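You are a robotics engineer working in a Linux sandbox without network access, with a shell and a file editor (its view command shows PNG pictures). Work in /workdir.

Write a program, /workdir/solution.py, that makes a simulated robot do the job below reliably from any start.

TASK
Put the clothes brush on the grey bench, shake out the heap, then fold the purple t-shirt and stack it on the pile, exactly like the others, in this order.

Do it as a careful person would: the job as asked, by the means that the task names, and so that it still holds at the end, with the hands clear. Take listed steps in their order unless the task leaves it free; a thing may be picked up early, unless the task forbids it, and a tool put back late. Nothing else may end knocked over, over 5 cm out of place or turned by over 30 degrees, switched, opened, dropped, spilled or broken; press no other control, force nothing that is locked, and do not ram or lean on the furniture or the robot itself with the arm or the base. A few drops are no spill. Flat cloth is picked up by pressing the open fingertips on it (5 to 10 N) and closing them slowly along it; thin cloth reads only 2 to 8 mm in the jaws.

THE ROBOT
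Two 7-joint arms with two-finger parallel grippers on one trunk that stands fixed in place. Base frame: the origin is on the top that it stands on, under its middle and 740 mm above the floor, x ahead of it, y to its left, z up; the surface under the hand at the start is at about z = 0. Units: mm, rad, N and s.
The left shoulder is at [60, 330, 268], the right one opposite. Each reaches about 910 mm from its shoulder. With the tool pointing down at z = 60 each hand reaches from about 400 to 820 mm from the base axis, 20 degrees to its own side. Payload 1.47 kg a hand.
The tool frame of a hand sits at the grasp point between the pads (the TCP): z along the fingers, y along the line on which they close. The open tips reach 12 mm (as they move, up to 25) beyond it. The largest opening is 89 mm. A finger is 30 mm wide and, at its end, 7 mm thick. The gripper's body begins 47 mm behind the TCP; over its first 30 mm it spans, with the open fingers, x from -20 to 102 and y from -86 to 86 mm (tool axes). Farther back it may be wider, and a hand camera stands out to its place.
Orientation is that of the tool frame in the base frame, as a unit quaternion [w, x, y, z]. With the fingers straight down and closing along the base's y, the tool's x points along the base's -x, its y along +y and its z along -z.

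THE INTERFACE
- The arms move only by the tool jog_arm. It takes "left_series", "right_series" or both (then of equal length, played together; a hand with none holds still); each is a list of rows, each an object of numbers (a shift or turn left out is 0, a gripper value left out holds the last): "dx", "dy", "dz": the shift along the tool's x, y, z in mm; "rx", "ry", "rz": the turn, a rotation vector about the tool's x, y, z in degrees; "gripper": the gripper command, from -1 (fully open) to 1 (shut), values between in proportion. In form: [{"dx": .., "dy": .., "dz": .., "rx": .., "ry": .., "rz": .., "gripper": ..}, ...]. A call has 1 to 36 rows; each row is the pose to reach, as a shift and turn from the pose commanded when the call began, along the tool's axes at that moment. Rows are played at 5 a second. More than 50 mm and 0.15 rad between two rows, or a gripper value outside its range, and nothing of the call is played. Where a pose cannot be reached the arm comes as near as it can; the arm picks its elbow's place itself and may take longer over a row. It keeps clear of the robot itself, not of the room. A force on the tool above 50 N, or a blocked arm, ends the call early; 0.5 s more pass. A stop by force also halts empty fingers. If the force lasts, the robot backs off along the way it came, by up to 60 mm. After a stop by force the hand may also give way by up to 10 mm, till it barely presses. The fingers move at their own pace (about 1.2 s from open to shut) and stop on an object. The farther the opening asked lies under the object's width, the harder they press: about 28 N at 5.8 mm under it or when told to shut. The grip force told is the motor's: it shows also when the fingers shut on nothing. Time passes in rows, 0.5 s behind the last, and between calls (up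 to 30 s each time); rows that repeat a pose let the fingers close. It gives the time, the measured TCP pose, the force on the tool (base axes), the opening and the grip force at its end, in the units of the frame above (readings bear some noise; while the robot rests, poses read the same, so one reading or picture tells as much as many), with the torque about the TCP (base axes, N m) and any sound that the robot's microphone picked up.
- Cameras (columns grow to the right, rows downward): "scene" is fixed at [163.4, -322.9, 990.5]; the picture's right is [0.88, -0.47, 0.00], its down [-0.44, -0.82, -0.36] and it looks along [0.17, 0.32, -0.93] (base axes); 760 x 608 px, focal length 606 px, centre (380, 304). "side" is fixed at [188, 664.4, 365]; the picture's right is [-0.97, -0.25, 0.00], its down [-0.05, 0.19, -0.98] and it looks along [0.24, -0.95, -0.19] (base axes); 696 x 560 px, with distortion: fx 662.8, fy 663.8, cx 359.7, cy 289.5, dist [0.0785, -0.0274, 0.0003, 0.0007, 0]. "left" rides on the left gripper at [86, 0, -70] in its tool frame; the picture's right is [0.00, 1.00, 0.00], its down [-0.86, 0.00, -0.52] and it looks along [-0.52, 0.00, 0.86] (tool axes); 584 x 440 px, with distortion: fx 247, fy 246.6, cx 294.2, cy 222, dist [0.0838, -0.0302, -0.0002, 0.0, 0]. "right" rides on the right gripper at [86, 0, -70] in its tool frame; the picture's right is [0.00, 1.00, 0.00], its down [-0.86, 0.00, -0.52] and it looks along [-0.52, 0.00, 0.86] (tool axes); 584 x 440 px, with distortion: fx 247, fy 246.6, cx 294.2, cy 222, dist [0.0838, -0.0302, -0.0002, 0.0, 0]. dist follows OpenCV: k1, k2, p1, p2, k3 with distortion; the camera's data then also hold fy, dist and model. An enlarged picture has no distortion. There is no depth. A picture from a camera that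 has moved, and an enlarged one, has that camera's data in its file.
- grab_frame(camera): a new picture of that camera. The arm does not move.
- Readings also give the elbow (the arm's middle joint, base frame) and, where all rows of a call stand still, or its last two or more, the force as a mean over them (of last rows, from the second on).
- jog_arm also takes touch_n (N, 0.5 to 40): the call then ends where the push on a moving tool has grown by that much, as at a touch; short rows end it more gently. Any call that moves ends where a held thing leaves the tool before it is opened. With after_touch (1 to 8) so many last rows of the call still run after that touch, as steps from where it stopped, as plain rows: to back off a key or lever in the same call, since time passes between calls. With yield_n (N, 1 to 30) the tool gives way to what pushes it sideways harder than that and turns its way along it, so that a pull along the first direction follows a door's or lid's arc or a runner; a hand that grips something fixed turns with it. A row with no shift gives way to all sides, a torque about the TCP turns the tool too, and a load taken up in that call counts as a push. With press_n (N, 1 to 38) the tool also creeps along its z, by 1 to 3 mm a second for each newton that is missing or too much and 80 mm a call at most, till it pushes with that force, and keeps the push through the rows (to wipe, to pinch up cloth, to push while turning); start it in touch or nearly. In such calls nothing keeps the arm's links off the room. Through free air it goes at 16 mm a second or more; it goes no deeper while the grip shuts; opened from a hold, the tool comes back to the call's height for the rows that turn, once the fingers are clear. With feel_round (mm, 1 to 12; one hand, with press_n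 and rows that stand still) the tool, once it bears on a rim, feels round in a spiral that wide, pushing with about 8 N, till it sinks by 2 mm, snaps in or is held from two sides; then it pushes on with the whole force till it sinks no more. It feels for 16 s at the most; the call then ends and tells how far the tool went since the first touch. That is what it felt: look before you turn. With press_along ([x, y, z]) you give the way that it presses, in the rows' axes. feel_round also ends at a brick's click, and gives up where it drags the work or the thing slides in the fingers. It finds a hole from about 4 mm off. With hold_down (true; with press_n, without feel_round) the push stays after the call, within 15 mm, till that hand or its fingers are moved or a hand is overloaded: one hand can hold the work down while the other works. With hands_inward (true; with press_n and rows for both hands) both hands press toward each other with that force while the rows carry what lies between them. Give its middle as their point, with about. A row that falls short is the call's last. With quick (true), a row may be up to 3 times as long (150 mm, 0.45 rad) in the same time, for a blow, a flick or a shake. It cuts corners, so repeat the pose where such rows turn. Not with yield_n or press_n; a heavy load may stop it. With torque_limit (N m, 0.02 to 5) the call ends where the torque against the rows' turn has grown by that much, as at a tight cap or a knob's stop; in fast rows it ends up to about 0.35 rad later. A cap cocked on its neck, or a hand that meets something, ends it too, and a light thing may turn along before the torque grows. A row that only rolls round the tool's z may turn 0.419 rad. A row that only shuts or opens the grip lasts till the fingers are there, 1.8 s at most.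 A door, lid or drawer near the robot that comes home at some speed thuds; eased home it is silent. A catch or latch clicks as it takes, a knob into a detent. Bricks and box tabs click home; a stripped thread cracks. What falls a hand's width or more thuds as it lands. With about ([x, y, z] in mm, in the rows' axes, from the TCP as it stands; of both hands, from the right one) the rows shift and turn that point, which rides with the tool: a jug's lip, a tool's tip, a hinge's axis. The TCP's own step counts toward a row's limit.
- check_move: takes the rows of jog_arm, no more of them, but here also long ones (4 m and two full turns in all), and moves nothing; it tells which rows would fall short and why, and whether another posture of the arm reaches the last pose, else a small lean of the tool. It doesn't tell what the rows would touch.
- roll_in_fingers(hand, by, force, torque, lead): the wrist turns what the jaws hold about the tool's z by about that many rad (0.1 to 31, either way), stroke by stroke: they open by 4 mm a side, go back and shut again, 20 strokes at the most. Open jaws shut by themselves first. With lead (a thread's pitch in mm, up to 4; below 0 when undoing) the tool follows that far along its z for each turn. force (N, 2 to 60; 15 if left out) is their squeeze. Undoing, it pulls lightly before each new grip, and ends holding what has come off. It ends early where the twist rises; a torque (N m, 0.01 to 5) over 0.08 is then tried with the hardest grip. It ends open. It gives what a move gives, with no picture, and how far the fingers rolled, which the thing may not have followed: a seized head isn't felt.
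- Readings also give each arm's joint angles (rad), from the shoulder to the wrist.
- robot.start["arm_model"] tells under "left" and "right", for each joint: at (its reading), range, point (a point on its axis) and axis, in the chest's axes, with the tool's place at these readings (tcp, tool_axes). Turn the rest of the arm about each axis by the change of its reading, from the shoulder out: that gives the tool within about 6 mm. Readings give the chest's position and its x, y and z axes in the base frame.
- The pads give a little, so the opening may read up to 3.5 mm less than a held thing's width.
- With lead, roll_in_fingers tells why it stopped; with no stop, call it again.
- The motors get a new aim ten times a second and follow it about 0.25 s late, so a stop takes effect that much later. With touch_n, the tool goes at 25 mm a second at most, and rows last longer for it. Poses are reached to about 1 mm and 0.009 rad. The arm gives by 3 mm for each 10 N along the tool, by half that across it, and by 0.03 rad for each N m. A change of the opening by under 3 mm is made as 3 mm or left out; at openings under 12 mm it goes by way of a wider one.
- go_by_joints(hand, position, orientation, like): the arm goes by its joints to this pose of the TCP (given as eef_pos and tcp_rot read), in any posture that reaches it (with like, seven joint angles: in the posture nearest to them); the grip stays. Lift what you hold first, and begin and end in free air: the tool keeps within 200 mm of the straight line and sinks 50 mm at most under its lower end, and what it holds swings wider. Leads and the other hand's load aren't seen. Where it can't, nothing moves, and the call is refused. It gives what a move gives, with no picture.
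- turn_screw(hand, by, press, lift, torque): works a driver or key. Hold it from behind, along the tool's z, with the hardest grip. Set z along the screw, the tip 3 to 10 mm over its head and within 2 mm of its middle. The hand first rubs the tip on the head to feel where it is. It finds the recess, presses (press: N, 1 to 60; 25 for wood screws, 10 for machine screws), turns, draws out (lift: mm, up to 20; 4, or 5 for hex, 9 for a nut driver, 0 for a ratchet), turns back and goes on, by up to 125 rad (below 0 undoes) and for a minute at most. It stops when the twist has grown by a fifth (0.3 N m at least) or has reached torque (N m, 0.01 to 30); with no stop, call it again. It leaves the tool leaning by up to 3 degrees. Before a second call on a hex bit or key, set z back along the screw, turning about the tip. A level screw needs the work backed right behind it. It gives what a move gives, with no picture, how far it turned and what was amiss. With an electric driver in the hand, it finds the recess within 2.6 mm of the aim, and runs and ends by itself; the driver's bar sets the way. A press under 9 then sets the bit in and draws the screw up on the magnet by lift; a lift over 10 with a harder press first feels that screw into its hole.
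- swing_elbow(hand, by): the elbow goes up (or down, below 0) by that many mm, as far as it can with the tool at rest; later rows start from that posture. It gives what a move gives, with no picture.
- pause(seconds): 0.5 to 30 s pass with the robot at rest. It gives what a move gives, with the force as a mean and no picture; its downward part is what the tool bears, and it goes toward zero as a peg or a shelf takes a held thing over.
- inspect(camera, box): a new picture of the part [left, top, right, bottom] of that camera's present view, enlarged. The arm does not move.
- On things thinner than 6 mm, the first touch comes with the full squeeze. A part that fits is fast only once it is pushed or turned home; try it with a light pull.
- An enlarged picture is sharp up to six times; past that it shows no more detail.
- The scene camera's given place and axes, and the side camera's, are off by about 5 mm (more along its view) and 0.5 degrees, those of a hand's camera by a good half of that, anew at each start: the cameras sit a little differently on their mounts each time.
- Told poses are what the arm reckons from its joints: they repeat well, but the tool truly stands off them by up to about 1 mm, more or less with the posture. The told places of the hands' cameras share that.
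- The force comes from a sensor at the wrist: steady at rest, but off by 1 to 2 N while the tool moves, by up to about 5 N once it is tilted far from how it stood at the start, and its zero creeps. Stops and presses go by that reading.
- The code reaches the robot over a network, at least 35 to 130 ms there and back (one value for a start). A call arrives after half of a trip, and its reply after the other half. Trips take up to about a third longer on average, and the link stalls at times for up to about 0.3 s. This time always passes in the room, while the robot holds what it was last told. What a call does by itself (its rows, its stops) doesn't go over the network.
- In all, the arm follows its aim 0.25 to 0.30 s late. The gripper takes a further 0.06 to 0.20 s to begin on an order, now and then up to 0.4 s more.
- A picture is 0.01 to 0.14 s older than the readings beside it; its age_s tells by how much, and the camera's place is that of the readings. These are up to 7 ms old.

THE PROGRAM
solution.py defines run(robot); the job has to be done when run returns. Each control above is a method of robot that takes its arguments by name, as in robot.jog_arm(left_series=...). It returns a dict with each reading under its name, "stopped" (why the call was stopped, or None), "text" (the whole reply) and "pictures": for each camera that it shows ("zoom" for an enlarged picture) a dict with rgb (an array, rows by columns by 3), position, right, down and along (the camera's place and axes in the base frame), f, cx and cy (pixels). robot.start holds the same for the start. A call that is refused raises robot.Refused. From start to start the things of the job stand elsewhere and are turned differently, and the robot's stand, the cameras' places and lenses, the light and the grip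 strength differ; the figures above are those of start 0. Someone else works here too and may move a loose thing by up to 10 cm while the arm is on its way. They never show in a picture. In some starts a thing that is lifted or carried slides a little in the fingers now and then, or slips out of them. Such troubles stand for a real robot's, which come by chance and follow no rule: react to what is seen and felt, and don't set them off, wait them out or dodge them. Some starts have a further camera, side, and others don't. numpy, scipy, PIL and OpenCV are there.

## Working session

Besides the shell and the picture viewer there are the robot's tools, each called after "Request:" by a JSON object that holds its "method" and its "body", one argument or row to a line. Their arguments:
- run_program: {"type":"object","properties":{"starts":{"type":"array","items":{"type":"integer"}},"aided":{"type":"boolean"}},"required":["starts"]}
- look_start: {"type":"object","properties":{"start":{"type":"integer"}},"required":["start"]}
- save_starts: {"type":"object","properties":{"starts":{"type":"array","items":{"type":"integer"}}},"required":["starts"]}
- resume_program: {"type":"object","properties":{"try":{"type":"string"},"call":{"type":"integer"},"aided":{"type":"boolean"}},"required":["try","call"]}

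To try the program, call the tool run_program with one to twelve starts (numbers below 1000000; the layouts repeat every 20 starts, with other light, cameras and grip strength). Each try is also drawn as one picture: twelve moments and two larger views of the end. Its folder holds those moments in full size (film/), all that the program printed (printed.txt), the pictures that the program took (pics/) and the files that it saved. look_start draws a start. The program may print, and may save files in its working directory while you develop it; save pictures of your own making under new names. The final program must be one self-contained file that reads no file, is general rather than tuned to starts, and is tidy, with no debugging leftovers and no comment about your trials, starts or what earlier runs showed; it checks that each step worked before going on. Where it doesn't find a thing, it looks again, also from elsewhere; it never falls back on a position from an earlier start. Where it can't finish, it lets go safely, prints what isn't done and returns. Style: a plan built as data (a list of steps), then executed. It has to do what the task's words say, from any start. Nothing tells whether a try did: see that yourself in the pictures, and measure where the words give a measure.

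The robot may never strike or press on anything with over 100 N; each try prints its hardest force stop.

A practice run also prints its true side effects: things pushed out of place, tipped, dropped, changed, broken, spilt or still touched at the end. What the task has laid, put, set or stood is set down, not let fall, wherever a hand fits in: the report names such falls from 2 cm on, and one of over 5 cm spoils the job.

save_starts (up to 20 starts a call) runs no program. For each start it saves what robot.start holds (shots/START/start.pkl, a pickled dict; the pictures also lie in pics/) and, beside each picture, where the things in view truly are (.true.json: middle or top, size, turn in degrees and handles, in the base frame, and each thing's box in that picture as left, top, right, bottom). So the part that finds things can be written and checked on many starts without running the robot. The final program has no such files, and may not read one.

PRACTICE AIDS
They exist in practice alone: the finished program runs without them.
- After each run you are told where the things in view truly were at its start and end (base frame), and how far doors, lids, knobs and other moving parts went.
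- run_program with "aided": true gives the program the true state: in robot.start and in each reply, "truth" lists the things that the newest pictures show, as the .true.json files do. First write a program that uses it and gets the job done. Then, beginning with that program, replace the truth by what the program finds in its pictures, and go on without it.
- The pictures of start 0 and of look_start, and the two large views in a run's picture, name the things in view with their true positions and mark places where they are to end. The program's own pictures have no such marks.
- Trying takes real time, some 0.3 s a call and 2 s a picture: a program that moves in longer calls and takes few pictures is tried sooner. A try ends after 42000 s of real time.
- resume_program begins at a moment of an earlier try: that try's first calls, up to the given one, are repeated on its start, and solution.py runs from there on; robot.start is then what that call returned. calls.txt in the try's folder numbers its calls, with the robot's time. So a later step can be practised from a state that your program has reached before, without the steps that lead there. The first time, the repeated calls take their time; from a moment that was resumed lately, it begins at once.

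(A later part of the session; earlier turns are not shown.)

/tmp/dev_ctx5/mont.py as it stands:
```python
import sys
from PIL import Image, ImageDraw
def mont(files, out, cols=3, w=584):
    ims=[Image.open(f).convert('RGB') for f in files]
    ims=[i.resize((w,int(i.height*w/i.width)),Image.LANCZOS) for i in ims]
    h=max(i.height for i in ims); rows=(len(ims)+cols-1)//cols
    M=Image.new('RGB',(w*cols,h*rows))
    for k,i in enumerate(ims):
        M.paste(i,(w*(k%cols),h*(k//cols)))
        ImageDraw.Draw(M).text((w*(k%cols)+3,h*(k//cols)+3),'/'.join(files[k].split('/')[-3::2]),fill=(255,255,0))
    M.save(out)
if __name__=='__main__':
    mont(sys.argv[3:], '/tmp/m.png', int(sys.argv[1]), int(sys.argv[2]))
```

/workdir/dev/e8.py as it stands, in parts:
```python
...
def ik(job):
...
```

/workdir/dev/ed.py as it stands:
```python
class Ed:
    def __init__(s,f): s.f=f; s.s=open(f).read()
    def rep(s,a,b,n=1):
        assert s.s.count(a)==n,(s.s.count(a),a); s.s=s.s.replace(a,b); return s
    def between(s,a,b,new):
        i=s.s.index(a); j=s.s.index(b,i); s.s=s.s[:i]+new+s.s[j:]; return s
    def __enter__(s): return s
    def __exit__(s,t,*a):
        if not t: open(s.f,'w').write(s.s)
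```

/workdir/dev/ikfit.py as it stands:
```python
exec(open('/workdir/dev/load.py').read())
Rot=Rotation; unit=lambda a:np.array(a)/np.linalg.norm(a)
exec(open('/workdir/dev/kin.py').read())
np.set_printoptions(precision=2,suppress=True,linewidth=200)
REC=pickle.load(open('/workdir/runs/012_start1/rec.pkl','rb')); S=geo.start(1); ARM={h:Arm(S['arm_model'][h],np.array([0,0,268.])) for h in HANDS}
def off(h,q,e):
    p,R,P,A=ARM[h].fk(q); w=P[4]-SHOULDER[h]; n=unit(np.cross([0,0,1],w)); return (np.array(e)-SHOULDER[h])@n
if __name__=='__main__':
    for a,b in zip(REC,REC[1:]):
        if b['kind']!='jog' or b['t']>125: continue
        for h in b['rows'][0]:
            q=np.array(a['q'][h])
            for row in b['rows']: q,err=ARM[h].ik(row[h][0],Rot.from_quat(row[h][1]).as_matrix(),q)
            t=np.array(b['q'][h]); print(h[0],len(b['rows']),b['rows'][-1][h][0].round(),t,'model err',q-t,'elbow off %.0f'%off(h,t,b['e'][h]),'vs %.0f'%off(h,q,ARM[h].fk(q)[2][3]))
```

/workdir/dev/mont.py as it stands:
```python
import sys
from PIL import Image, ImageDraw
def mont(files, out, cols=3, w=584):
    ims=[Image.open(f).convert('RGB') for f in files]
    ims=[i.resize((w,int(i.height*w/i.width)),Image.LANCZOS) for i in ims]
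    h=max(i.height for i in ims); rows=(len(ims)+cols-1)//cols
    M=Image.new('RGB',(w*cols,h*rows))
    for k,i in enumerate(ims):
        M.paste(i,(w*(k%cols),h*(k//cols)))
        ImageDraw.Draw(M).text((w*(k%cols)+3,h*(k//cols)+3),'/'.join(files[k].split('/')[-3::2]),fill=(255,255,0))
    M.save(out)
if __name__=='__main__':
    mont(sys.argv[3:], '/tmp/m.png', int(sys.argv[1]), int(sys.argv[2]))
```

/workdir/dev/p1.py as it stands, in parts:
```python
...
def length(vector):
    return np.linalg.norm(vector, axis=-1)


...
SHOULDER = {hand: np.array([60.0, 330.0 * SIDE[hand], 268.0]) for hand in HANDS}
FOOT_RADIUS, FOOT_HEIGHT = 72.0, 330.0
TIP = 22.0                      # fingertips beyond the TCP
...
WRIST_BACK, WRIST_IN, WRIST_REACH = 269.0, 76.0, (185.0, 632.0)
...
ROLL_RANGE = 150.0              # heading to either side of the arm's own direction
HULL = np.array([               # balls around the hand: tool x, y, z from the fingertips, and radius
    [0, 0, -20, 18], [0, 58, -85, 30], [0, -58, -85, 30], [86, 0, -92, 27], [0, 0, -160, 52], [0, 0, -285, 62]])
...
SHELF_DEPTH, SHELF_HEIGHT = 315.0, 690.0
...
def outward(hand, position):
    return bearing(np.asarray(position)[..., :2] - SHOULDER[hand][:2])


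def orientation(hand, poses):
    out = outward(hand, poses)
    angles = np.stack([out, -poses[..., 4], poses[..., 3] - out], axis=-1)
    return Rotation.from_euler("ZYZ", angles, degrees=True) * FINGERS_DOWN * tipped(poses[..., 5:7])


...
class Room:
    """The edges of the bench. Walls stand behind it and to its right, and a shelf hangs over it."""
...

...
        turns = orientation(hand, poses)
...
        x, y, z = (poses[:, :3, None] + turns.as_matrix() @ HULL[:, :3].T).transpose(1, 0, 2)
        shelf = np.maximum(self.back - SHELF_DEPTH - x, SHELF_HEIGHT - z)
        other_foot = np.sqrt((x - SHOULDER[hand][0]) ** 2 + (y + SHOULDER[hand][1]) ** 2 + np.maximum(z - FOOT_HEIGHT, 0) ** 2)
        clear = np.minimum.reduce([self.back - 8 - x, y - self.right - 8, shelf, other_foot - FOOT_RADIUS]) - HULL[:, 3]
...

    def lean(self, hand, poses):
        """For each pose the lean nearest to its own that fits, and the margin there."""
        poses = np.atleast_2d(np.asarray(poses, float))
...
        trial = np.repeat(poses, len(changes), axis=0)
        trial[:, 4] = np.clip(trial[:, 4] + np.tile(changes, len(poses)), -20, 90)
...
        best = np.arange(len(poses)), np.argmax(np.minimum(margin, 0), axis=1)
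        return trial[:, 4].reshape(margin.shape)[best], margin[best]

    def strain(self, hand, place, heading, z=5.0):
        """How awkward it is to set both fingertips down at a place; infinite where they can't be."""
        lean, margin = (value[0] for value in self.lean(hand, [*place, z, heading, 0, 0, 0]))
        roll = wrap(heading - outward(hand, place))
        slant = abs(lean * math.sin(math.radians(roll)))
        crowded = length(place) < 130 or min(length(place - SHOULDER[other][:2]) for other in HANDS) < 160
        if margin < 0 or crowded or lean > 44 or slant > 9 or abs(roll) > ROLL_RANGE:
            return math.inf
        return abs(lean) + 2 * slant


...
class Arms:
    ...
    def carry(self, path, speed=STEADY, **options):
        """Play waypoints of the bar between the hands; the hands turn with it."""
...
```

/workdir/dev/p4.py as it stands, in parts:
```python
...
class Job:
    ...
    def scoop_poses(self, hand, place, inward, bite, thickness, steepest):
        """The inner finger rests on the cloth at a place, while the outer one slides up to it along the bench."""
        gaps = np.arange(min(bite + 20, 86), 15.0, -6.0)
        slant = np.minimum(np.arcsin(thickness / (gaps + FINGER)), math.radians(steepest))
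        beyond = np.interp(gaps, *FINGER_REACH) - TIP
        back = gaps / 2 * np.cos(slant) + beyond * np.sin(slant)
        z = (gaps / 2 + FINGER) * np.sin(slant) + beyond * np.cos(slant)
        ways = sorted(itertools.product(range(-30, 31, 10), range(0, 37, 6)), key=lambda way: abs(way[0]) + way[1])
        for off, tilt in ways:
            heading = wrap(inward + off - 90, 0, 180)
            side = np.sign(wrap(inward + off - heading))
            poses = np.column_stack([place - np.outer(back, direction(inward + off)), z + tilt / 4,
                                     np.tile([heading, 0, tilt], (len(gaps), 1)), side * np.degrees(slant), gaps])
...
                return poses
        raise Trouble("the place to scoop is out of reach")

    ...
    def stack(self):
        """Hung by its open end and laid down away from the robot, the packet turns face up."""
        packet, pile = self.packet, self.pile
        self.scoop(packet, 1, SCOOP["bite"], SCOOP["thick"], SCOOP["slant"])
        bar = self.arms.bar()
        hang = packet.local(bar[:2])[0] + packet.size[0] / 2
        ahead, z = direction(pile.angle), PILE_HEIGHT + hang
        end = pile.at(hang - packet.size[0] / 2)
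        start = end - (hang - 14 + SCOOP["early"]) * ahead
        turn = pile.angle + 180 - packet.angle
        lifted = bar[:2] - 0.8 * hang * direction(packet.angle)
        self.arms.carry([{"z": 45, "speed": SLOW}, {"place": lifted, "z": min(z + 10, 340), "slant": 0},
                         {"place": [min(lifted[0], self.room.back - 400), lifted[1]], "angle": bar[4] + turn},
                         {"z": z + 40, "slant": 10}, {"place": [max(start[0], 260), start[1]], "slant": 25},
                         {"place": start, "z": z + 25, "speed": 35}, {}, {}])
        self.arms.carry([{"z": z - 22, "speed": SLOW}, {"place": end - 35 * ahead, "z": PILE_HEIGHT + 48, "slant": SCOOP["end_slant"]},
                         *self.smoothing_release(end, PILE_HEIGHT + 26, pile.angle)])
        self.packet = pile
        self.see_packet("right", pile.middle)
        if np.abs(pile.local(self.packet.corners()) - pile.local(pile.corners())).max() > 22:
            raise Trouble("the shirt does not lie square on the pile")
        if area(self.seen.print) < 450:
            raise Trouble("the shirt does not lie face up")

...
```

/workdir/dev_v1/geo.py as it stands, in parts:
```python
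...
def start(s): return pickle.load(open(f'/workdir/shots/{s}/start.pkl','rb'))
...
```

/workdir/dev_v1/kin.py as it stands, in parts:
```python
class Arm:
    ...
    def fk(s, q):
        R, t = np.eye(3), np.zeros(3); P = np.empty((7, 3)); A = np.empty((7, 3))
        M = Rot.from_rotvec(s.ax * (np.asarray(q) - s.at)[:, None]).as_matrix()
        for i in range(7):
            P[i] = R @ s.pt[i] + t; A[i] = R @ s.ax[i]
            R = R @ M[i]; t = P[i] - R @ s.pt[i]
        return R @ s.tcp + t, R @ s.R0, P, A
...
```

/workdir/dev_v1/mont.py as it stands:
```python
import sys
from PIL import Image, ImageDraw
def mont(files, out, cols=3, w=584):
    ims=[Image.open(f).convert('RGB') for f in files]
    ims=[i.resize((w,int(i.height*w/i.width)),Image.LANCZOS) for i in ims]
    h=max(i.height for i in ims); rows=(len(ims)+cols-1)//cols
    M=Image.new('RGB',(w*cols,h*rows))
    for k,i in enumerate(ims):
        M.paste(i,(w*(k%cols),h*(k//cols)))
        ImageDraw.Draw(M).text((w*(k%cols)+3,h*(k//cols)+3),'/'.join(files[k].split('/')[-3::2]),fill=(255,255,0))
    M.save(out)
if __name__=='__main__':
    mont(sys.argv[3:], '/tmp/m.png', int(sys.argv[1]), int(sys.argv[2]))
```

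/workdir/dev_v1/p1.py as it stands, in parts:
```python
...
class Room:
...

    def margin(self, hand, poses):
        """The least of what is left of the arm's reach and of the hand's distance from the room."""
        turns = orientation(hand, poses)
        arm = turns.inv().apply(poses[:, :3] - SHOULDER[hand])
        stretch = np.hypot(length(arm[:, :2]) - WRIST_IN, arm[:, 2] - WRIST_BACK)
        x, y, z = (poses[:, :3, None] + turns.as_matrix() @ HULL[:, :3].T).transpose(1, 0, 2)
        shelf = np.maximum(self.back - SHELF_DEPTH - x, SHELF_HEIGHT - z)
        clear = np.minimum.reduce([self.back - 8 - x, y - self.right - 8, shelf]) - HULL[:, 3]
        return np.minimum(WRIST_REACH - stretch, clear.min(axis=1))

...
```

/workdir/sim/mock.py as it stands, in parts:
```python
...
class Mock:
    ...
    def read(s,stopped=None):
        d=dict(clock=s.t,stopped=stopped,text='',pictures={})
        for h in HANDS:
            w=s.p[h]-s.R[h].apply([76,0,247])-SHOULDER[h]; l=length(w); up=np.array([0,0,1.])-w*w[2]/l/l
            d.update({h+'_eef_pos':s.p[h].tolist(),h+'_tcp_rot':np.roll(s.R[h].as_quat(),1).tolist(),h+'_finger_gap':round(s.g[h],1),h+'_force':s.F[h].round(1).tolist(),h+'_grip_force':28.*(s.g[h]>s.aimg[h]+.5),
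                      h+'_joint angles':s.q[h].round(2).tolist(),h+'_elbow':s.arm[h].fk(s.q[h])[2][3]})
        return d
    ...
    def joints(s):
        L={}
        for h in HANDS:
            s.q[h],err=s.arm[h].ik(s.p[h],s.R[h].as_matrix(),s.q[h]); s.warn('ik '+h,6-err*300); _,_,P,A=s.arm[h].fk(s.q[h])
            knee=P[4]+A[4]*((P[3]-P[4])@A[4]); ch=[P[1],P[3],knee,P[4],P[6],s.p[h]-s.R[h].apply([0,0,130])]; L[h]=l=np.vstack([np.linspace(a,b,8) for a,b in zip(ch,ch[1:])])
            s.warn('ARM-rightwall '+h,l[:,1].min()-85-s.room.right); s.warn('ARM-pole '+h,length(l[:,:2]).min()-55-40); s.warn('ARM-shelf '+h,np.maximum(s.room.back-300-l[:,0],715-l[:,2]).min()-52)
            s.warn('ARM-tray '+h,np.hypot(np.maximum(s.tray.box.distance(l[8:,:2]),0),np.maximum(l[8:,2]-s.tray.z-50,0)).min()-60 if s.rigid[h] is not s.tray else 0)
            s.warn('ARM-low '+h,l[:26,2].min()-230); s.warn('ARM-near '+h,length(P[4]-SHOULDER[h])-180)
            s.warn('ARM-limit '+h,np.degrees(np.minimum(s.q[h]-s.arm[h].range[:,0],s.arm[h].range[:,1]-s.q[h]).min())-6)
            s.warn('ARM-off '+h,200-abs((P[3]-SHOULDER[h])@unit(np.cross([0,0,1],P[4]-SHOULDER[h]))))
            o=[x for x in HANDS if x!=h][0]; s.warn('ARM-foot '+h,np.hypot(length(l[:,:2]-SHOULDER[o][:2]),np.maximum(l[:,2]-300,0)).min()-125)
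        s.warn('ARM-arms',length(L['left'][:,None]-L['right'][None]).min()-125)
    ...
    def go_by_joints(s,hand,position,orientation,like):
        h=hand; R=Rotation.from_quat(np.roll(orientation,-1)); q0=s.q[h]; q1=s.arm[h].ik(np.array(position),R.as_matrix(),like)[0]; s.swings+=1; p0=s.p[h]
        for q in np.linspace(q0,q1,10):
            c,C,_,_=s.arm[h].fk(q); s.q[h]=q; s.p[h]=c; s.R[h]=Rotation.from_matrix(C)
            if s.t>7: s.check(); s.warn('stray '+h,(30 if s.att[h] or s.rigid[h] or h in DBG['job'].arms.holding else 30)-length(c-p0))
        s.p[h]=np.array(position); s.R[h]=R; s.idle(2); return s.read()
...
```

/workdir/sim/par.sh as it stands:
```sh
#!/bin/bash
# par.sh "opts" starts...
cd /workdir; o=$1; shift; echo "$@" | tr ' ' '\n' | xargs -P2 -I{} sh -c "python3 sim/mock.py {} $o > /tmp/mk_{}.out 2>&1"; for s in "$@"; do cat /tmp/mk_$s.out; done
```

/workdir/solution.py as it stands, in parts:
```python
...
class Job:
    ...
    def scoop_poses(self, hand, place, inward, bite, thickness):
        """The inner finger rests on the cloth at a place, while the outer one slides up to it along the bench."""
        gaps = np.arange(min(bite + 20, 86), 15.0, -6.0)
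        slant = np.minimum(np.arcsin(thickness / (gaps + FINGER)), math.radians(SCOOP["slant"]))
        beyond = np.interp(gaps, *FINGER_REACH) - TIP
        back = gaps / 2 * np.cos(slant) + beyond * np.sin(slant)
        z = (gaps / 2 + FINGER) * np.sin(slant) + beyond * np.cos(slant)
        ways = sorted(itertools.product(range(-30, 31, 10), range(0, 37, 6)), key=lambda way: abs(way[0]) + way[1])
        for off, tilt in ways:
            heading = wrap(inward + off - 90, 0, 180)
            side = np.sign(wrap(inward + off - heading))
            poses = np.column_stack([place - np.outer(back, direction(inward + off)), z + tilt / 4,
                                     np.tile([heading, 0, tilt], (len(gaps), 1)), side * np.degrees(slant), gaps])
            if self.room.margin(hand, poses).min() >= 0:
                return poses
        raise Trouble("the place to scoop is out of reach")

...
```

```bash
cd /workdir && python3 - <<'E'
import sys,re; sys.path.insert(0,'dev')
from ed import Ed
with Ed('dev/p1.py') as e:
    e.between("    def margin(self, hand, poses):","    def strain(",'''    def margins(self, hand, poses):
        """What is left of the arm's reach and of its distance from the room: as it folds up, and as it stretches out."""
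        turns = orientation(hand, poses)
        flange = poses[:, :3] - SHOULDER[hand] - turns.apply([0, 0, WRIST_BACK])
        fingers, out = turns.apply([0, 0, 1]), flange[:, :2] / length(flange[:, :2])[:, None]
        ahead = length(flange[:, :2]) + WRIST_IN * fingers[:, 2]
        up = flange[:, 2] - WRIST_IN * (fingers[:, :2] * out).sum(axis=1)
        stretch = np.hypot(ahead, up)
        bend = np.arccos(np.clip((stretch ** 2 + UPPER_ARM ** 2 - FOREARM ** 2) / (2 * stretch * UPPER_ARM), -1, 1))
        elbow_y = SHOULDER[hand][1] + UPPER_ARM * np.cos(np.arctan2(up, ahead) + bend) * out[:, 1]
        x, y, z = (poses[:, :3, None] + turns.as_matrix() @ HULL[:, :3].T).transpose(1, 0, 2)
        shelf = np.maximum(self.back - SHELF_DEPTH - x, SHELF_HEIGHT - z)
        other_foot = np.sqrt((x - SHOULDER[hand][0]) ** 2 + (y + SHOULDER[hand][1]) ** 2 + np.maximum(z - FOOT_HEIGHT, 0) ** 2)
        clear = np.minimum.reduce([self.back - 8 - x, y - self.right - 8, shelf, other_foot - FOOT_RADIUS]) - HULL[:, 3]
        return (np.minimum(stretch - WRIST_REACH[0], elbow_y - self.right - ELBOW_ROOM),
                np.minimum(WRIST_REACH[1] - stretch, clear.min(axis=1)))

    def lean(self, hand, poses):
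        """For each pose the lean nearest to its own that fits, and the margin there."""
        poses = np.atleast_2d(np.asarray(poses, float))
        changes = np.array(sorted(range(-30, 91, 2), key=abs), float)
        trial = np.repeat(poses, len(changes), axis=0)
        trial[:, 4] = np.clip(trial[:, 4] + np.tile(changes, len(poses)), -20, 90)
        folding, stretching = (margin.reshape(len(poses), -1) for margin in self.margins(hand, trial))
        margin = np.minimum(folding, stretching)
        margin[np.ix_(folding[:, 0] >= 0, changes < 0)] = -math.inf
        best = np.arange(len(poses)), np.argmax(np.minimum(margin, 0), axis=1)
        return trial[:, 4].reshape(margin.shape)[best], margin[best]

''')
    e.rep("ROLL_RANGE =","UPPER_ARM, FOREARM, ELBOW_ROOM = 298.0, 351.0, 140.0\nROLL_RANGE =")
with Ed('dev/p4.py') as e:
    e.rep("if self.room.margin(hand, poses).min() >= 0:","if np.min(self.room.margins(hand, poses)) >= 0:")
with Ed('sim/mock.py') as e:
    e.rep("l[:,1].min()-75-s.room.right","l[:,1].min()-85-s.room.right"); e.rep("(10 if s.att[h]","(30 if s.att[h]")
E
python3 - <<'E'
exec(open('/workdir/dev/ikfit.py').read().split("if __name__")[0])
room=Room(-95,695,-543,837)
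for pose in ([337,-119,340,37,22,0,0,89],[300,-330,5,0,0,0,0,89],[700,-330,5,0,40,0,0,89],[122,-145,375,79,0,0,25,89],[250,100,5,0,0,0,24,89]):
    pose=np.array(pose,float); R=orientation('right',pose); p=pose[:3]-R.apply([0,0,TIP]); out=outward('right',p-R.apply([0,0,247]))
    q,_=ARM['right'].ik(p,R.as_matrix(),[np.radians(out),-.4,0,2.1,0,1.3,np.radians(out-pose[3])]); P=ARM['right'].fk(q)[2]
    print(q,room.margins('right',pose[None]),length(P[4]-P[1]).round(),P[3][1]+543-140,room.lean('right',pose))
E
time EXTRA=/workdir/dev/e7.py sim/par.sh "lim=200" 4 5 9 11 16 8 0 7 | sed -e "s/FAIL edges.*awake//; s/'//g"
```

```text
[ 0.65 -0.79  0.    2.44  0.    1.1   0.01] (array([-30.4]), array([65.93])) 342.0 -30.486034156906953 (array([8.]), array([5.32]))
[ 0.   -0.29  0.    3.06  0.    0.38  0.  ] (array([-20.89]), array([117.])) 164.0 72.97218113180622 (array([-6.]), array([7.94]))
[ 0.    0.68 -0.    2.13 -0.   -0.37  0.  ] (array([73.]), array([-46.74])) 422.0 73.08840167533782 (array([90.]), array([-11.]))
[ 0.81 -0.77 -0.05  2.21  0.34  1.93 -0.52] (array([-37.22]), array([77.77])) 402.0 -48.644360799946526 (array([-20.]), array([3.21]))
[ 0.98  0.3   0.26  2.44  1.27  0.07 -0.04] (array([121.39]), array([182.37])) 343.0 192.54362779538377 (array([0.]), array([121.39]))
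4 []  7s t 285 pics 25 swings 29 15s {cloth on tray@discard: (-3, 105), ARM-rightwall R@stack: (-4, 231)}
5 []  10s t 306 pics 25 swings 36 16s {shelf L@discard: (-5, 115), ARM-off L@discard: (-8, 123), stray L@discard: (-152, 123), ARM-rightwall R@stack: (-13, 245)}
9 []  7s t 310 pics 25 swings 34 14s {ARM-rightwall R@stack: (-93, 252), ARM-off R@stack: (-14, 252), hands@stack: (-7, 258)}
11 []  7s t 294 pics 25 swings 32 13s {ARM-rightwall R@stack: (-6, 235)}
16 []  7s t 308 pics 25 swings 35 13s {ARM-rightwall R@stack: (-156, 255), ARM-off R@stack: (-68, 255)}
8 []  8s t 271 pics 25 swings 27 12s {}
0 []  8s t 278 pics 25 swings 20 12s {ARM-arms@hem: (-6, 175), ARM-arms@stack: (-2, 200), ARM-low L@stack: (-20, 218)}
7 []  8s t 302 pics 23 swings 35 11s {stray R@make room: (-10, 66), shelf L@discard: (-2, 115), ARM-off R@stack: (-8, 222)}
real	0m54.864s
user	1m45.639s
sys	0m2.165s
```

```bash
cd /workdir; cut_(){ sed -e 's/ gap [0-9.]* g[0-9.]* F\[[^]]*\]//g' | cut -c1-170; }; grep -A24 "===== stack" /tmp/mk/16/log.txt | tail -14| cut_;  grep -A24 "===== stack" /tmp/mk/9/log.txt | tail -14| cut_
```

```text
 243.6   jog 13 {}  | l [452, 213, 12, 4, 0] e[163, 310, 546] | r [238, 198, 12, 4, 0] e[143, -82, 410]
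 246.7   jog 12 {}  | l [459, -19, 340, 12, 20] e[147, 264, 545] | r [249, -59, 340, 9, -20] e[14, -398, 554]
 248.5   jog 6 {}  | l [398, 36, 340, 44, 25] e[76, 311, 565] | r [245, -114, 340, 44, -13] e[23, -413, 551]
 255.0   jog 29 {}  | l [161, 65, 375, 79, 0] e[3, 356, 559] | r [122, -145, 375, 79, 32] e[-45, -582, 387]
 257.0 UNWIND right (0.7, -1.2, -0.2, 2.5, 0.5, 1.7, -0.8)
 260.2   jog 13 {}  | l [249, 48, 250, 78, -16] e[50, 323, 565] | r [210, -162, 250, 80, -12] e[-43, -413, 535]
 261.7   jog 4 {}  | l [356, 27, 155, 78, -17] e[139, 273, 549] | r [317, -183, 155, 80, -15] e[40, -357, 564]
 265.5   jog 15 {}  | l [487, 2, 170, 79, 0] e[164, 259, 538] | r [448, -209, 170, 79, 0] e[67, -342, 565]
 266.9   jog 4 {quick: True}  | l [389, 304, 242, 65, 0] e[-30, 365, 549]
 268.2   jog 3 {quick: True}  | l [338, 508, 286, 56, 0] e[-67, 374, 534]
 270.2 UNWIND left (-0.6, -0.5, -0.0, 2.3, 0.0, 1.4, 0.4)
 271.2   jog 2 {quick: True}  | l [270, 590, 310, 51, 0] e[-24, 281, 549]
 272.6   jog 4 {quick: True}  | r [360, -138, 303, 58, 11] e[-40, -401, 539]
 273.9   jog 3 {quick: True}  | r [302, -92, 370, 45, 4] e[-25, -380, 549]
 239.1   jog 13 {}  | l [448, 213, 12, 4, 0] e[161, 311, 547] | r [235, 198, 12, 4, 0] e[142, -82, 411]
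 242.0   jog 11 {}  | l [463, -32, 340, 5, 18] e[157, 258, 540] | r [250, -47, 340, 2, -22] e[18, -389, 557]
 243.8   jog 6 {}  | l [411, 28, 340, 39, 25] e[89, 303, 563] | r [244, -106, 340, 38, -16] e[25, -404, 554]
 245.5   jog 5 {}  | l [344, 59, 340, 65, 24] e[25, 337, 563] | r [262, -138, 340, 67, 0] e[29, -428, 547]
 247.5 UNWIND right (0.8, -0.5, -0.0, 2.1, -0.0, 1.7, -0.4)
 255.3   jog 36 {}  | l [166, 21, 378, 79, 0] e[31, 332, 564] | r [162, -193, 378, 88, -9] e[-13, -426, 540]
 256.8   jog 4 {}  | l [149, 21, 375, 76, 0] e[26, 336, 564] | r [145, -193, 375, 88, -16] e[-5, -415, 546]
 258.6   jog 6 {}  | l [213, 19, 273, 75, -16] e[48, 320, 565] | r [209, -195, 273, 90, -17] e[-29, -441, 529]
 260.6 UNWIND right (0.6, -0.7, -0.1, 2.4, 0.2, 1.7, -1.0)
 262.2   jog 5 {}  | l [352, 16, 152, 75, -17] e[143, 268, 547] | r [348, -198, 152, 90, -18] e[65, -337, 566]
 266.1   jog 15 {}  | l [481, 12, 170, 76, 0] e[158, 266, 542] | r [477, -202, 170, 88, 0] e[93, -324, 564]
 267.5   jog 4 {quick: True}  | l [389, 310, 242, 63, 0] e[-31, 361, 550]
 268.7   jog 3 {quick: True}  | l [337, 510, 286, 55, 0] e[-65, 368, 535]
 270.7 UNWIND left (-0.6, -0.5, 0.0, 2.3, 0.0, 1.4, 0.4)
```

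```bash
cd /workdir && python3 - <<'E'
import sys,re; sys.path.insert(0,'dev')
from ed import Ed
with Ed('dev/p1.py') as e:
    e.rep("        margin[np.ix_(folding[:, 0] >= 0, changes < 0)] = -math.inf\n","        margin[np.outer(np.where(folding[:, 0] < 0, 1, -1), changes) > 0] = -math.inf\n")
with Ed('dev/p4.py') as e:
    e.rep("""{"z": z + 40, "slant": 10}""","""{"z": z + 25, "slant": 10}"""); e.rep("""{"place": start, "z": z + 25, "speed": 35}""","""{"place": start, "z": z + 15, "speed": 35}""")
E
EXTRA=/workdir/dev/e7.py sim/par.sh "lim=200" 4 5 9 11 16 8  | sed -e "s/FAIL edges.*awake//; s/'//g"; time sim/par.sh "lim=170" 2 4 | sed -e "s/'//g"
```

```text
4 []  7s t 285 pics 25 swings 29 12s {cloth on tray@discard: (-3, 105), ARM-rightwall R@stack: (-4, 231)}
5 []  10s t 306 pics 25 swings 36 13s {shelf L@discard: (-5, 115), ARM-off L@discard: (-8, 123), stray L@discard: (-152, 123), ARM-rightwall R@stack: (-13, 245)}
9 []  7s t 313 pics 25 swings 33 12s {ARM-rightwall R@stack: (-98, 251), ARM-off R@stack: (-33, 251), hands@stack: (-7, 264)}
11 []  7s t 294 pics 25 swings 32 12s {ARM-rightwall R@stack: (-6, 235)}
16 []  7s t 306 pics 25 swings 35 13s {ARM-rightwall R@stack: (-60, 251), hands@stack: (-9, 254)}
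8 []  8s t 267 pics 25 swings 25 11s {}
2 [] FAIL edges [247, 302, 339, 678] neck [403.0, 800.0] z 1..48 tray 967 awake 171s t 365 pics 31 swings 22 68s {ARM-low L@shake out: (-25, 364), stray R@spread th: (-99, 315), ARM-off L@spread th: (-20, 261), ARM-low L@spread th: (-38, 298)}
    could not spread the shirt: no corners of the shirt can be made out that would bring its hem to the right
    could not fold the first side: the shirt does not lie spread
    could not spread the shirt: no corners of the shirt can be made out that would bring its hem to the right
    limit
4 [] FAIL edges [70, 414, -60, 298] neck [-19.0, 405.0] z 1..504 tray 166 awake 170s t 471 pics 56 swings 44 72s {ARM-low R@shake out: (-10, 184), ARM-low L@spread th: (-33, 202), ARM-low R@spread th: (-28, 204), cloth on tray@shake out: (-5, 268), stray L@spread th: (-4, 374)}
    could not spread the shirt: no corners of the shirt can be made out that would bring its hem to the right
    could not spread the shirt: no corners of the shirt can be made out that would bring its hem to the right
    could not spread the shirt: no corners of the shirt can be made out that would bring its hem to the right
    could not spread the shirt: no corners of the shirt can be made out that would bring its hem to the right
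    limit
real	1m12.243s
user	2m18.833s
sys	0m0.670s
```

```bash
cd /workdir; cut_(){ sed -e 's/ gap [0-9.]* g[0-9.]* F\[[^]]*\]//g' | cut -c1-190; }; for s in 2 4; do grep -E "FIT|!!!!!|=====|> lay_|true held|< best" /tmp/mk/$s/log.txt | tail -n +4 | sed -e 's/(hem, \([-0-9]*\))/H\1/g; s/(shoulder, \([-0-9]*\))/S\1/g; s/(sleeve, \([-0-9]*\))/V\1/g' | cut_; done; python3 dev/mont.py 4 400 $(ls /tmp/mk/2/d*.png /tmp/mk/4/d*.png | head -32) >/dev/null
```

```text
  76.0 ===== shake out the heap real 0 min
 166.4 > lay_away (470) 
 172.6 ===== spread the shirt real 0 min
 177.9 FIT 7 421.1 held [[561.0, -254.4], [117.5, 203.9]] up False ends None (H1, H-1, S1, S-1, V-1)
 177.9    true held [[273.3, 307.8], [162.8, -330.0]]
 177.9 !!!!! spread the shirt Trouble('no corners of the shirt can be made out that would bring its hem to the right')
 177.9 ===== shake out the heap real 0 min
 220.5 > lay_away (470) 
 226.7 ===== spread the shirt real 1 min
 232.0 FIT 10 1033.4 held [[143.1, -244.9], [604.4, 185.8]] up False ends None (H1, S1, S-1, V1, V-1)
 232.0    true held [[130.8, -280.8], [616.2, 195.1]]
 232.0 < best_pair ([[66, 190], [623, 211]], {left: ([318.6, 184.8], -25.8), right: ([665.0, -200.0], -49.8)})
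 249.8 > lay_toward () 
 264.8 FIT 12 477.3 held [[117.5, -221.8], [633.0, -172.7]] up False ends [[581.8, 401.7], [564.9, -130.3]] (H1, H-1, S-1)
 264.8    true held [[74.0, 191.6], [604.3, 187.8]]
 264.8 ===== fold the first side real 1 min
 277.4 > lay_toward () 
 290.1 FIT 14 354.2 held [[77.7, -112.5], [624.0, -127.4]] up True ends None (H-1, S1, S-1, V1)
 290.1    true held [[63.6, -125.8], [615.4, -138.7]]
 290.1 !!!!! fold the first side Trouble('the shirt does not lie spread')
 290.1 ===== spread the shirt real 1 min
 292.2 FIT 16 373.5 held [[77.4, -112.5], [623.8, -127.7]] up True ends None (H-1, S1, S-1, V1)
 292.2    true held [[63.6, -125.8], [615.4, -138.7]]
 292.2 < best_pair ([[170, 332], [623, -211]], {left: ([675.5, 349.6], 0.9), right: ([260.0, -95.0], 28.9)})
 306.1 > lay_away (460.1) 
 317.2 FIT 18 471.9 held [[128.0, 300.9], [570.9, -134.6]] up True ends None (S1, S-1, V1, V-1)
 317.2    true held [[161.4, 331.7], [603.2, -140.0]]
 317.2 !!!!! spread the shirt Trouble('no corners of the shirt can be made out that would bring its hem to the right')
 317.2 ===== shake out the heap real 1 min
 358.7 > lay_away (470) 
  70.7 ===== shake out the heap real 0 min
 178.3 > lay_away (470) 
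 184.7 ===== spread the shirt real 0 min
 197.1 FIT 9 278.7 held [[103.7, 290.9], [487.8, -179.3]] up False ends None (H1, V1)
 197.1    true held [[631.6, 20.6], [17.6, -78.1]]
 197.1 < best_pair ([[170, 332], [623, 211]], {left: ([630.0, 750.0], 40.3), right: ([372.8, 417.2], 67.9)})
 213.9 > lay_toward () 
 235.8 FIT 13 138.6 held [[557.0, -61.5], [300.3, 228.8]] up True ends None (S1, S-1, V-1)
 235.8    true held [[588.3, 17.4], [157.2, 326.3]]
 235.8 !!!!! spread the shirt Trouble('no corners of the shirt can be made out that would bring its hem to the right')
 235.8 ===== shake out the heap real 1 min
 298.0 > lay_away (470) 
 304.4 ===== spread the shirt real 1 min
 314.8 FIT 21 843.2 held [[597.3, 136.2], [229.4, -344.4]] up True ends None (H1, S1, S-1, V1, V-1)
 314.8    true held [[607.9, 170.9], [178.9, -334.5]]
 314.8 !!!!! spread the shirt Trouble('no corners of the shirt can be made out that would bring its hem to the right')
 314.8 ===== shake out the heap real 1 min
 366.0 > lay_away (470) 
 372.4 ===== spread the shirt real 1 min
 384.8 FIT 26 549.6 held [[120.6, 186.5], [612.5, -21.2]] up False ends None (S1, S-1, V-1)
 384.8    true held [[74.0, -185.2], [619.8, 7.5]]
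 384.8 !!!!! spread the shirt Trouble('no corners of the shirt can be made out that would bring its hem to the right')
 384.8 ===== shake out the heap real 1 min
 440.2 > lay_away (470) 
 446.6 ===== spread the shirt real 1 min
 455.9 FIT 31 292.4 held [[444.0, -245.4], [158.0, 328.5]] up False ends None (H1, H-1, S-1, V1)
 455.9    true held [[63.7, 192.1], [594.4, -200.7]]
 455.9 !!!!! spread the shirt Trouble('no corners of the shirt can be made out that would bring its hem to the right')
 455.9 ===== shake out the heap real 1 min
```

View /tmp/m.png

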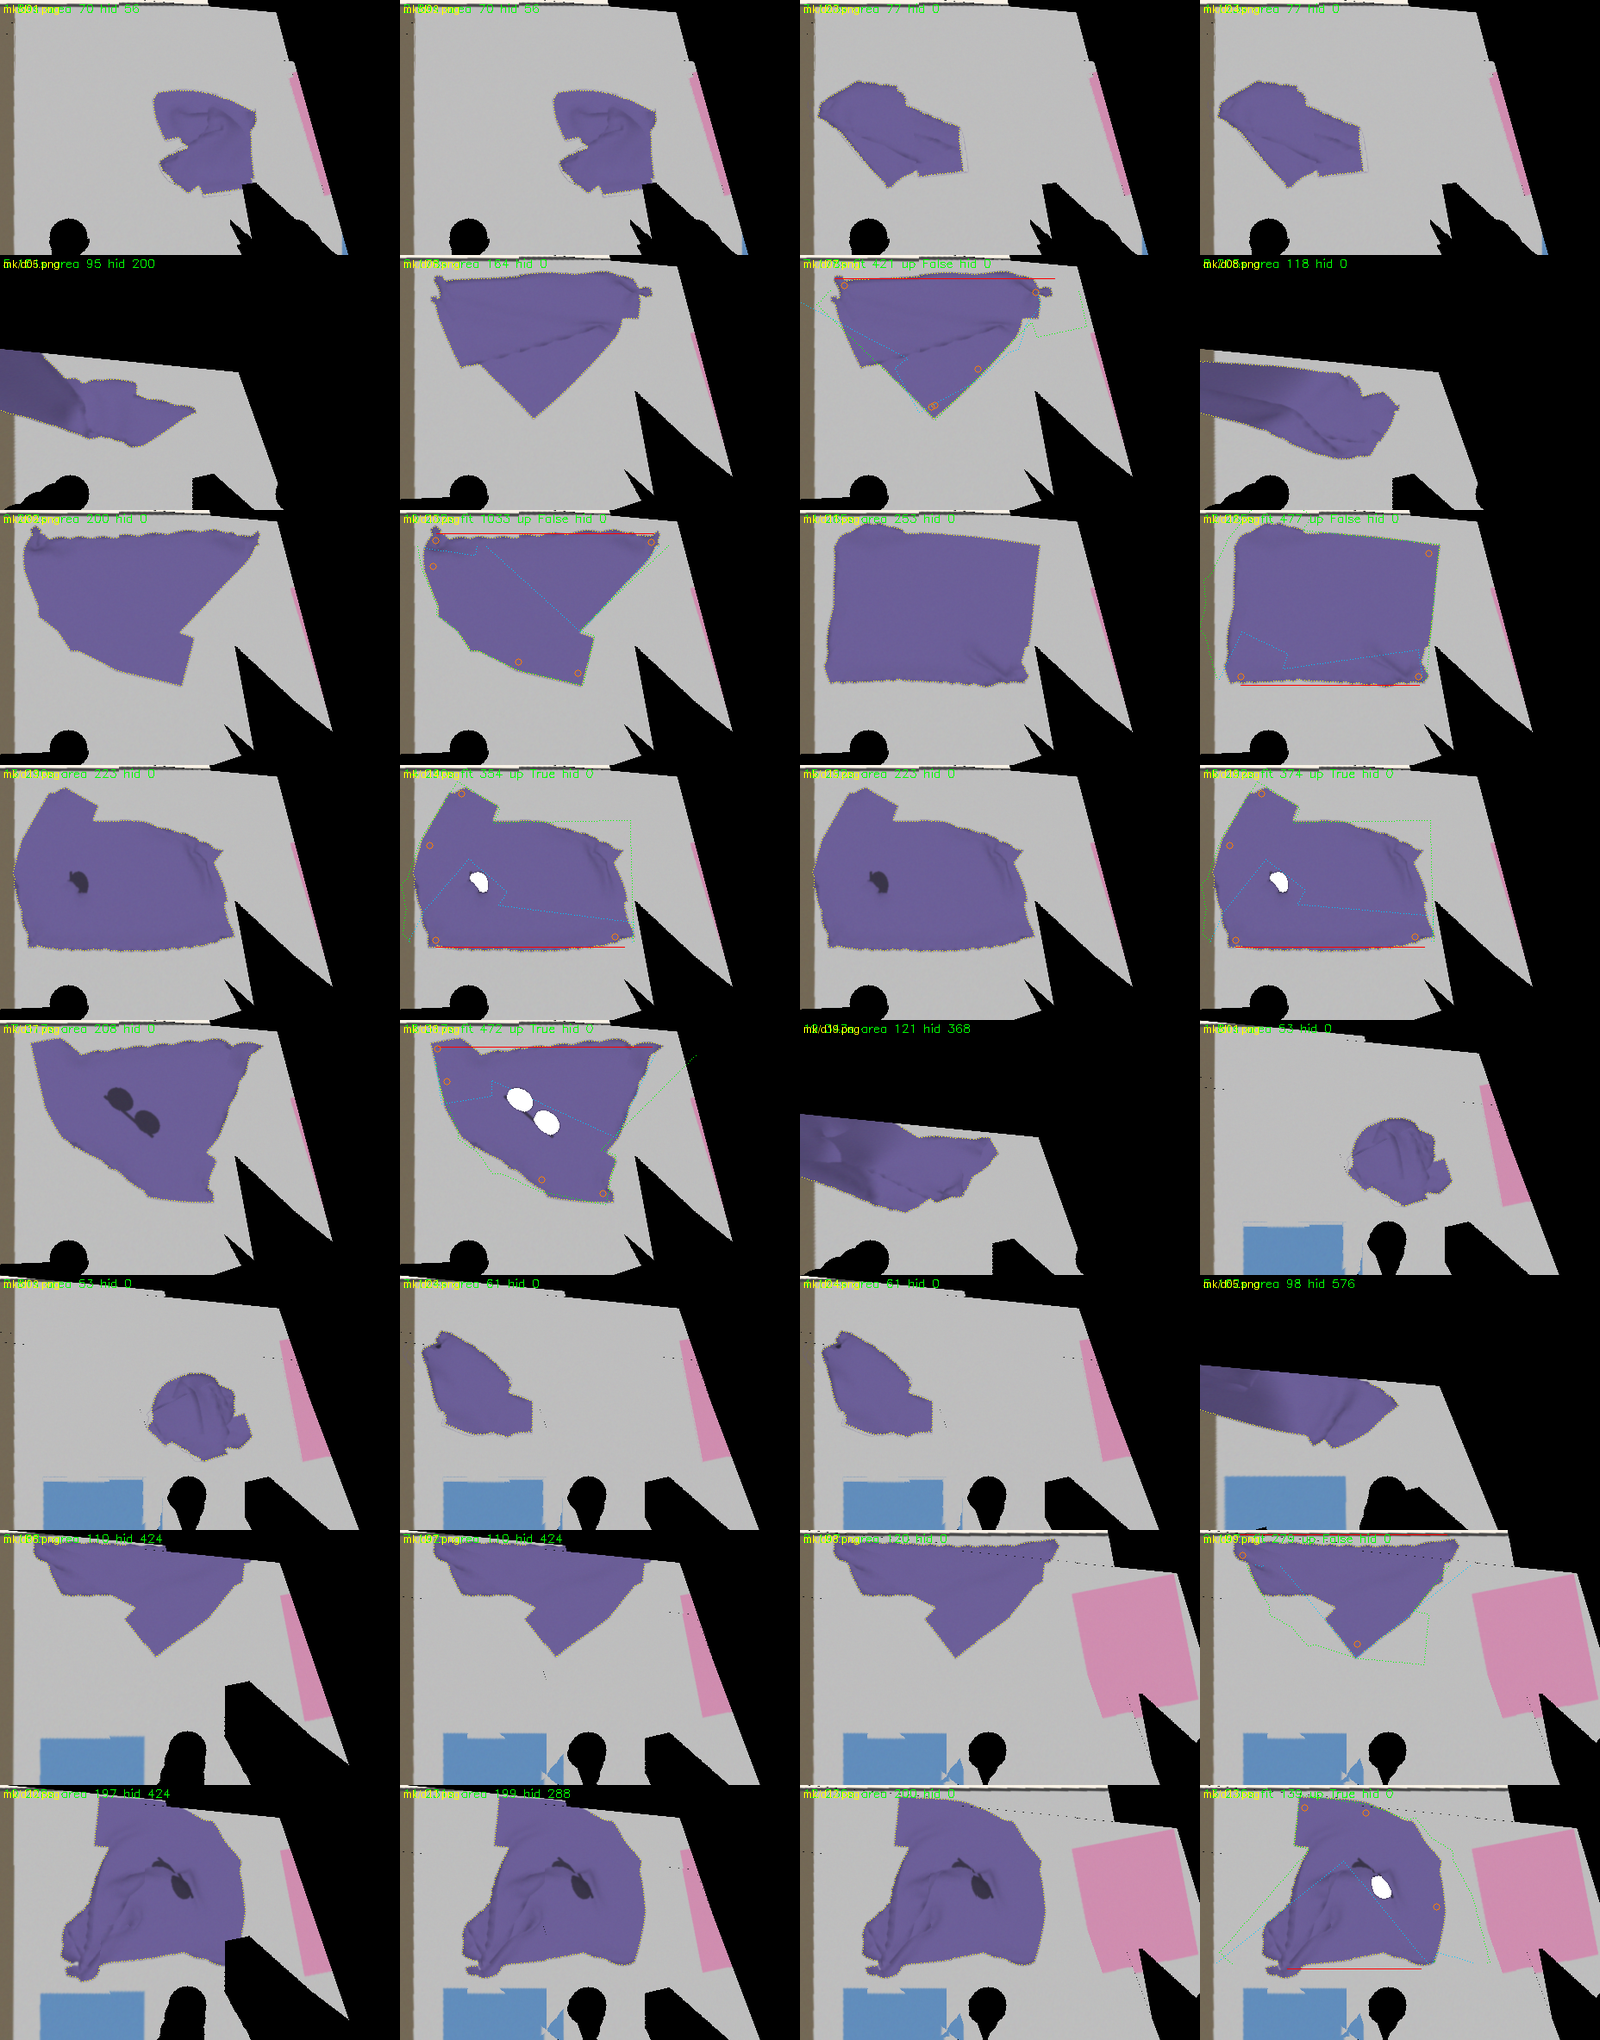

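```bash
cd /workdir && python3 - <<'E'
import sys,re; sys.path.insert(0,'dev')
from ed import Ed
with Ed('dev/p4.py') as e:
    e.between("""                         {"z": z + 25, "slant": 10}""","""        self.arms.carry([{"z": z - 22""","""                         {"z": z + 25, "slant": 40}, {"place": [max(start[0], 240), start[1]]},
                         {"place": start, "z": z + 15, "speed": 35}, {}, {}])
""")
E
EXTRA=/workdir/dev/e7.py sim/par.sh "lim=200" 4 9 16 15 7 13 3 18 | sed -e "s/FAIL edges.*awake//; s/'//g"; sim/par.sh "lim=130 pair=4 fine=20" 2 4 | sed -e "s/'//g"
```

```text
4 []  7s t 285 pics 25 swings 29 12s {cloth on tray@discard: (-3, 105), ARM-rightwall R@stack: (-4, 231)}
9 []  7s t 306 pics 25 swings 34 12s {ARM-rightwall R@stack: (-98, 251), ARM-off R@stack: (-18, 250)}
16 []  7s t 305 pics 25 swings 35 12s {ARM-rightwall R@stack: (-44, 253)}
15 []  8s t 345 pics 27 swings 31 13s {stray L@hem: (-2, 191)}
7 []  8s t 303 pics 23 swings 35 11s {stray R@make room: (-10, 66), shelf L@discard: (-2, 115)}
13 []  11s t 307 pics 25 swings 32 13s {stray R@hem: (-10, 203)}
3 []  11s t 324 pics 25 swings 38 14s {stray L@hem: (-2, 188), stray R@put the t: (-8, 307)}
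18 []  8s t 310 pics 25 swings 34 12s {stray R@put the t: (-1, 293)}
2 [620.2, 267.4, 308.3, 292.7, 294.4, 328.1] FAIL edges [69, -24, -2, 14] neck [139.0, -4.0] z 35..104 tray 967 awake 35s t 174 pics 15 swings 18 20s {ARM-arms@stack the: (-8, 143), hands@stack the: (-3, 152), stray R@stack the: (-208, 161), shelf R@stack the: (-16, 161)}
    could not stack the shirt on the pile: the shirt does not lie square on the pile
    not done: stack the shirt on the pile, put the tray back, clear the hands
4 [661.7, 266.1, 326.9, 294.3, 303.8, 359.9] FAIL edges [33, -63, -17, 30] neck [131.0, -9.0] z 1..92 tray 166 awake 46s t 169 pics 17 swings 18 23s {}
    could not stack the shirt on the pile: the shirt does not lie square on the pile
    not done: stack the shirt on the pile, put the tray back, clear the hands
```

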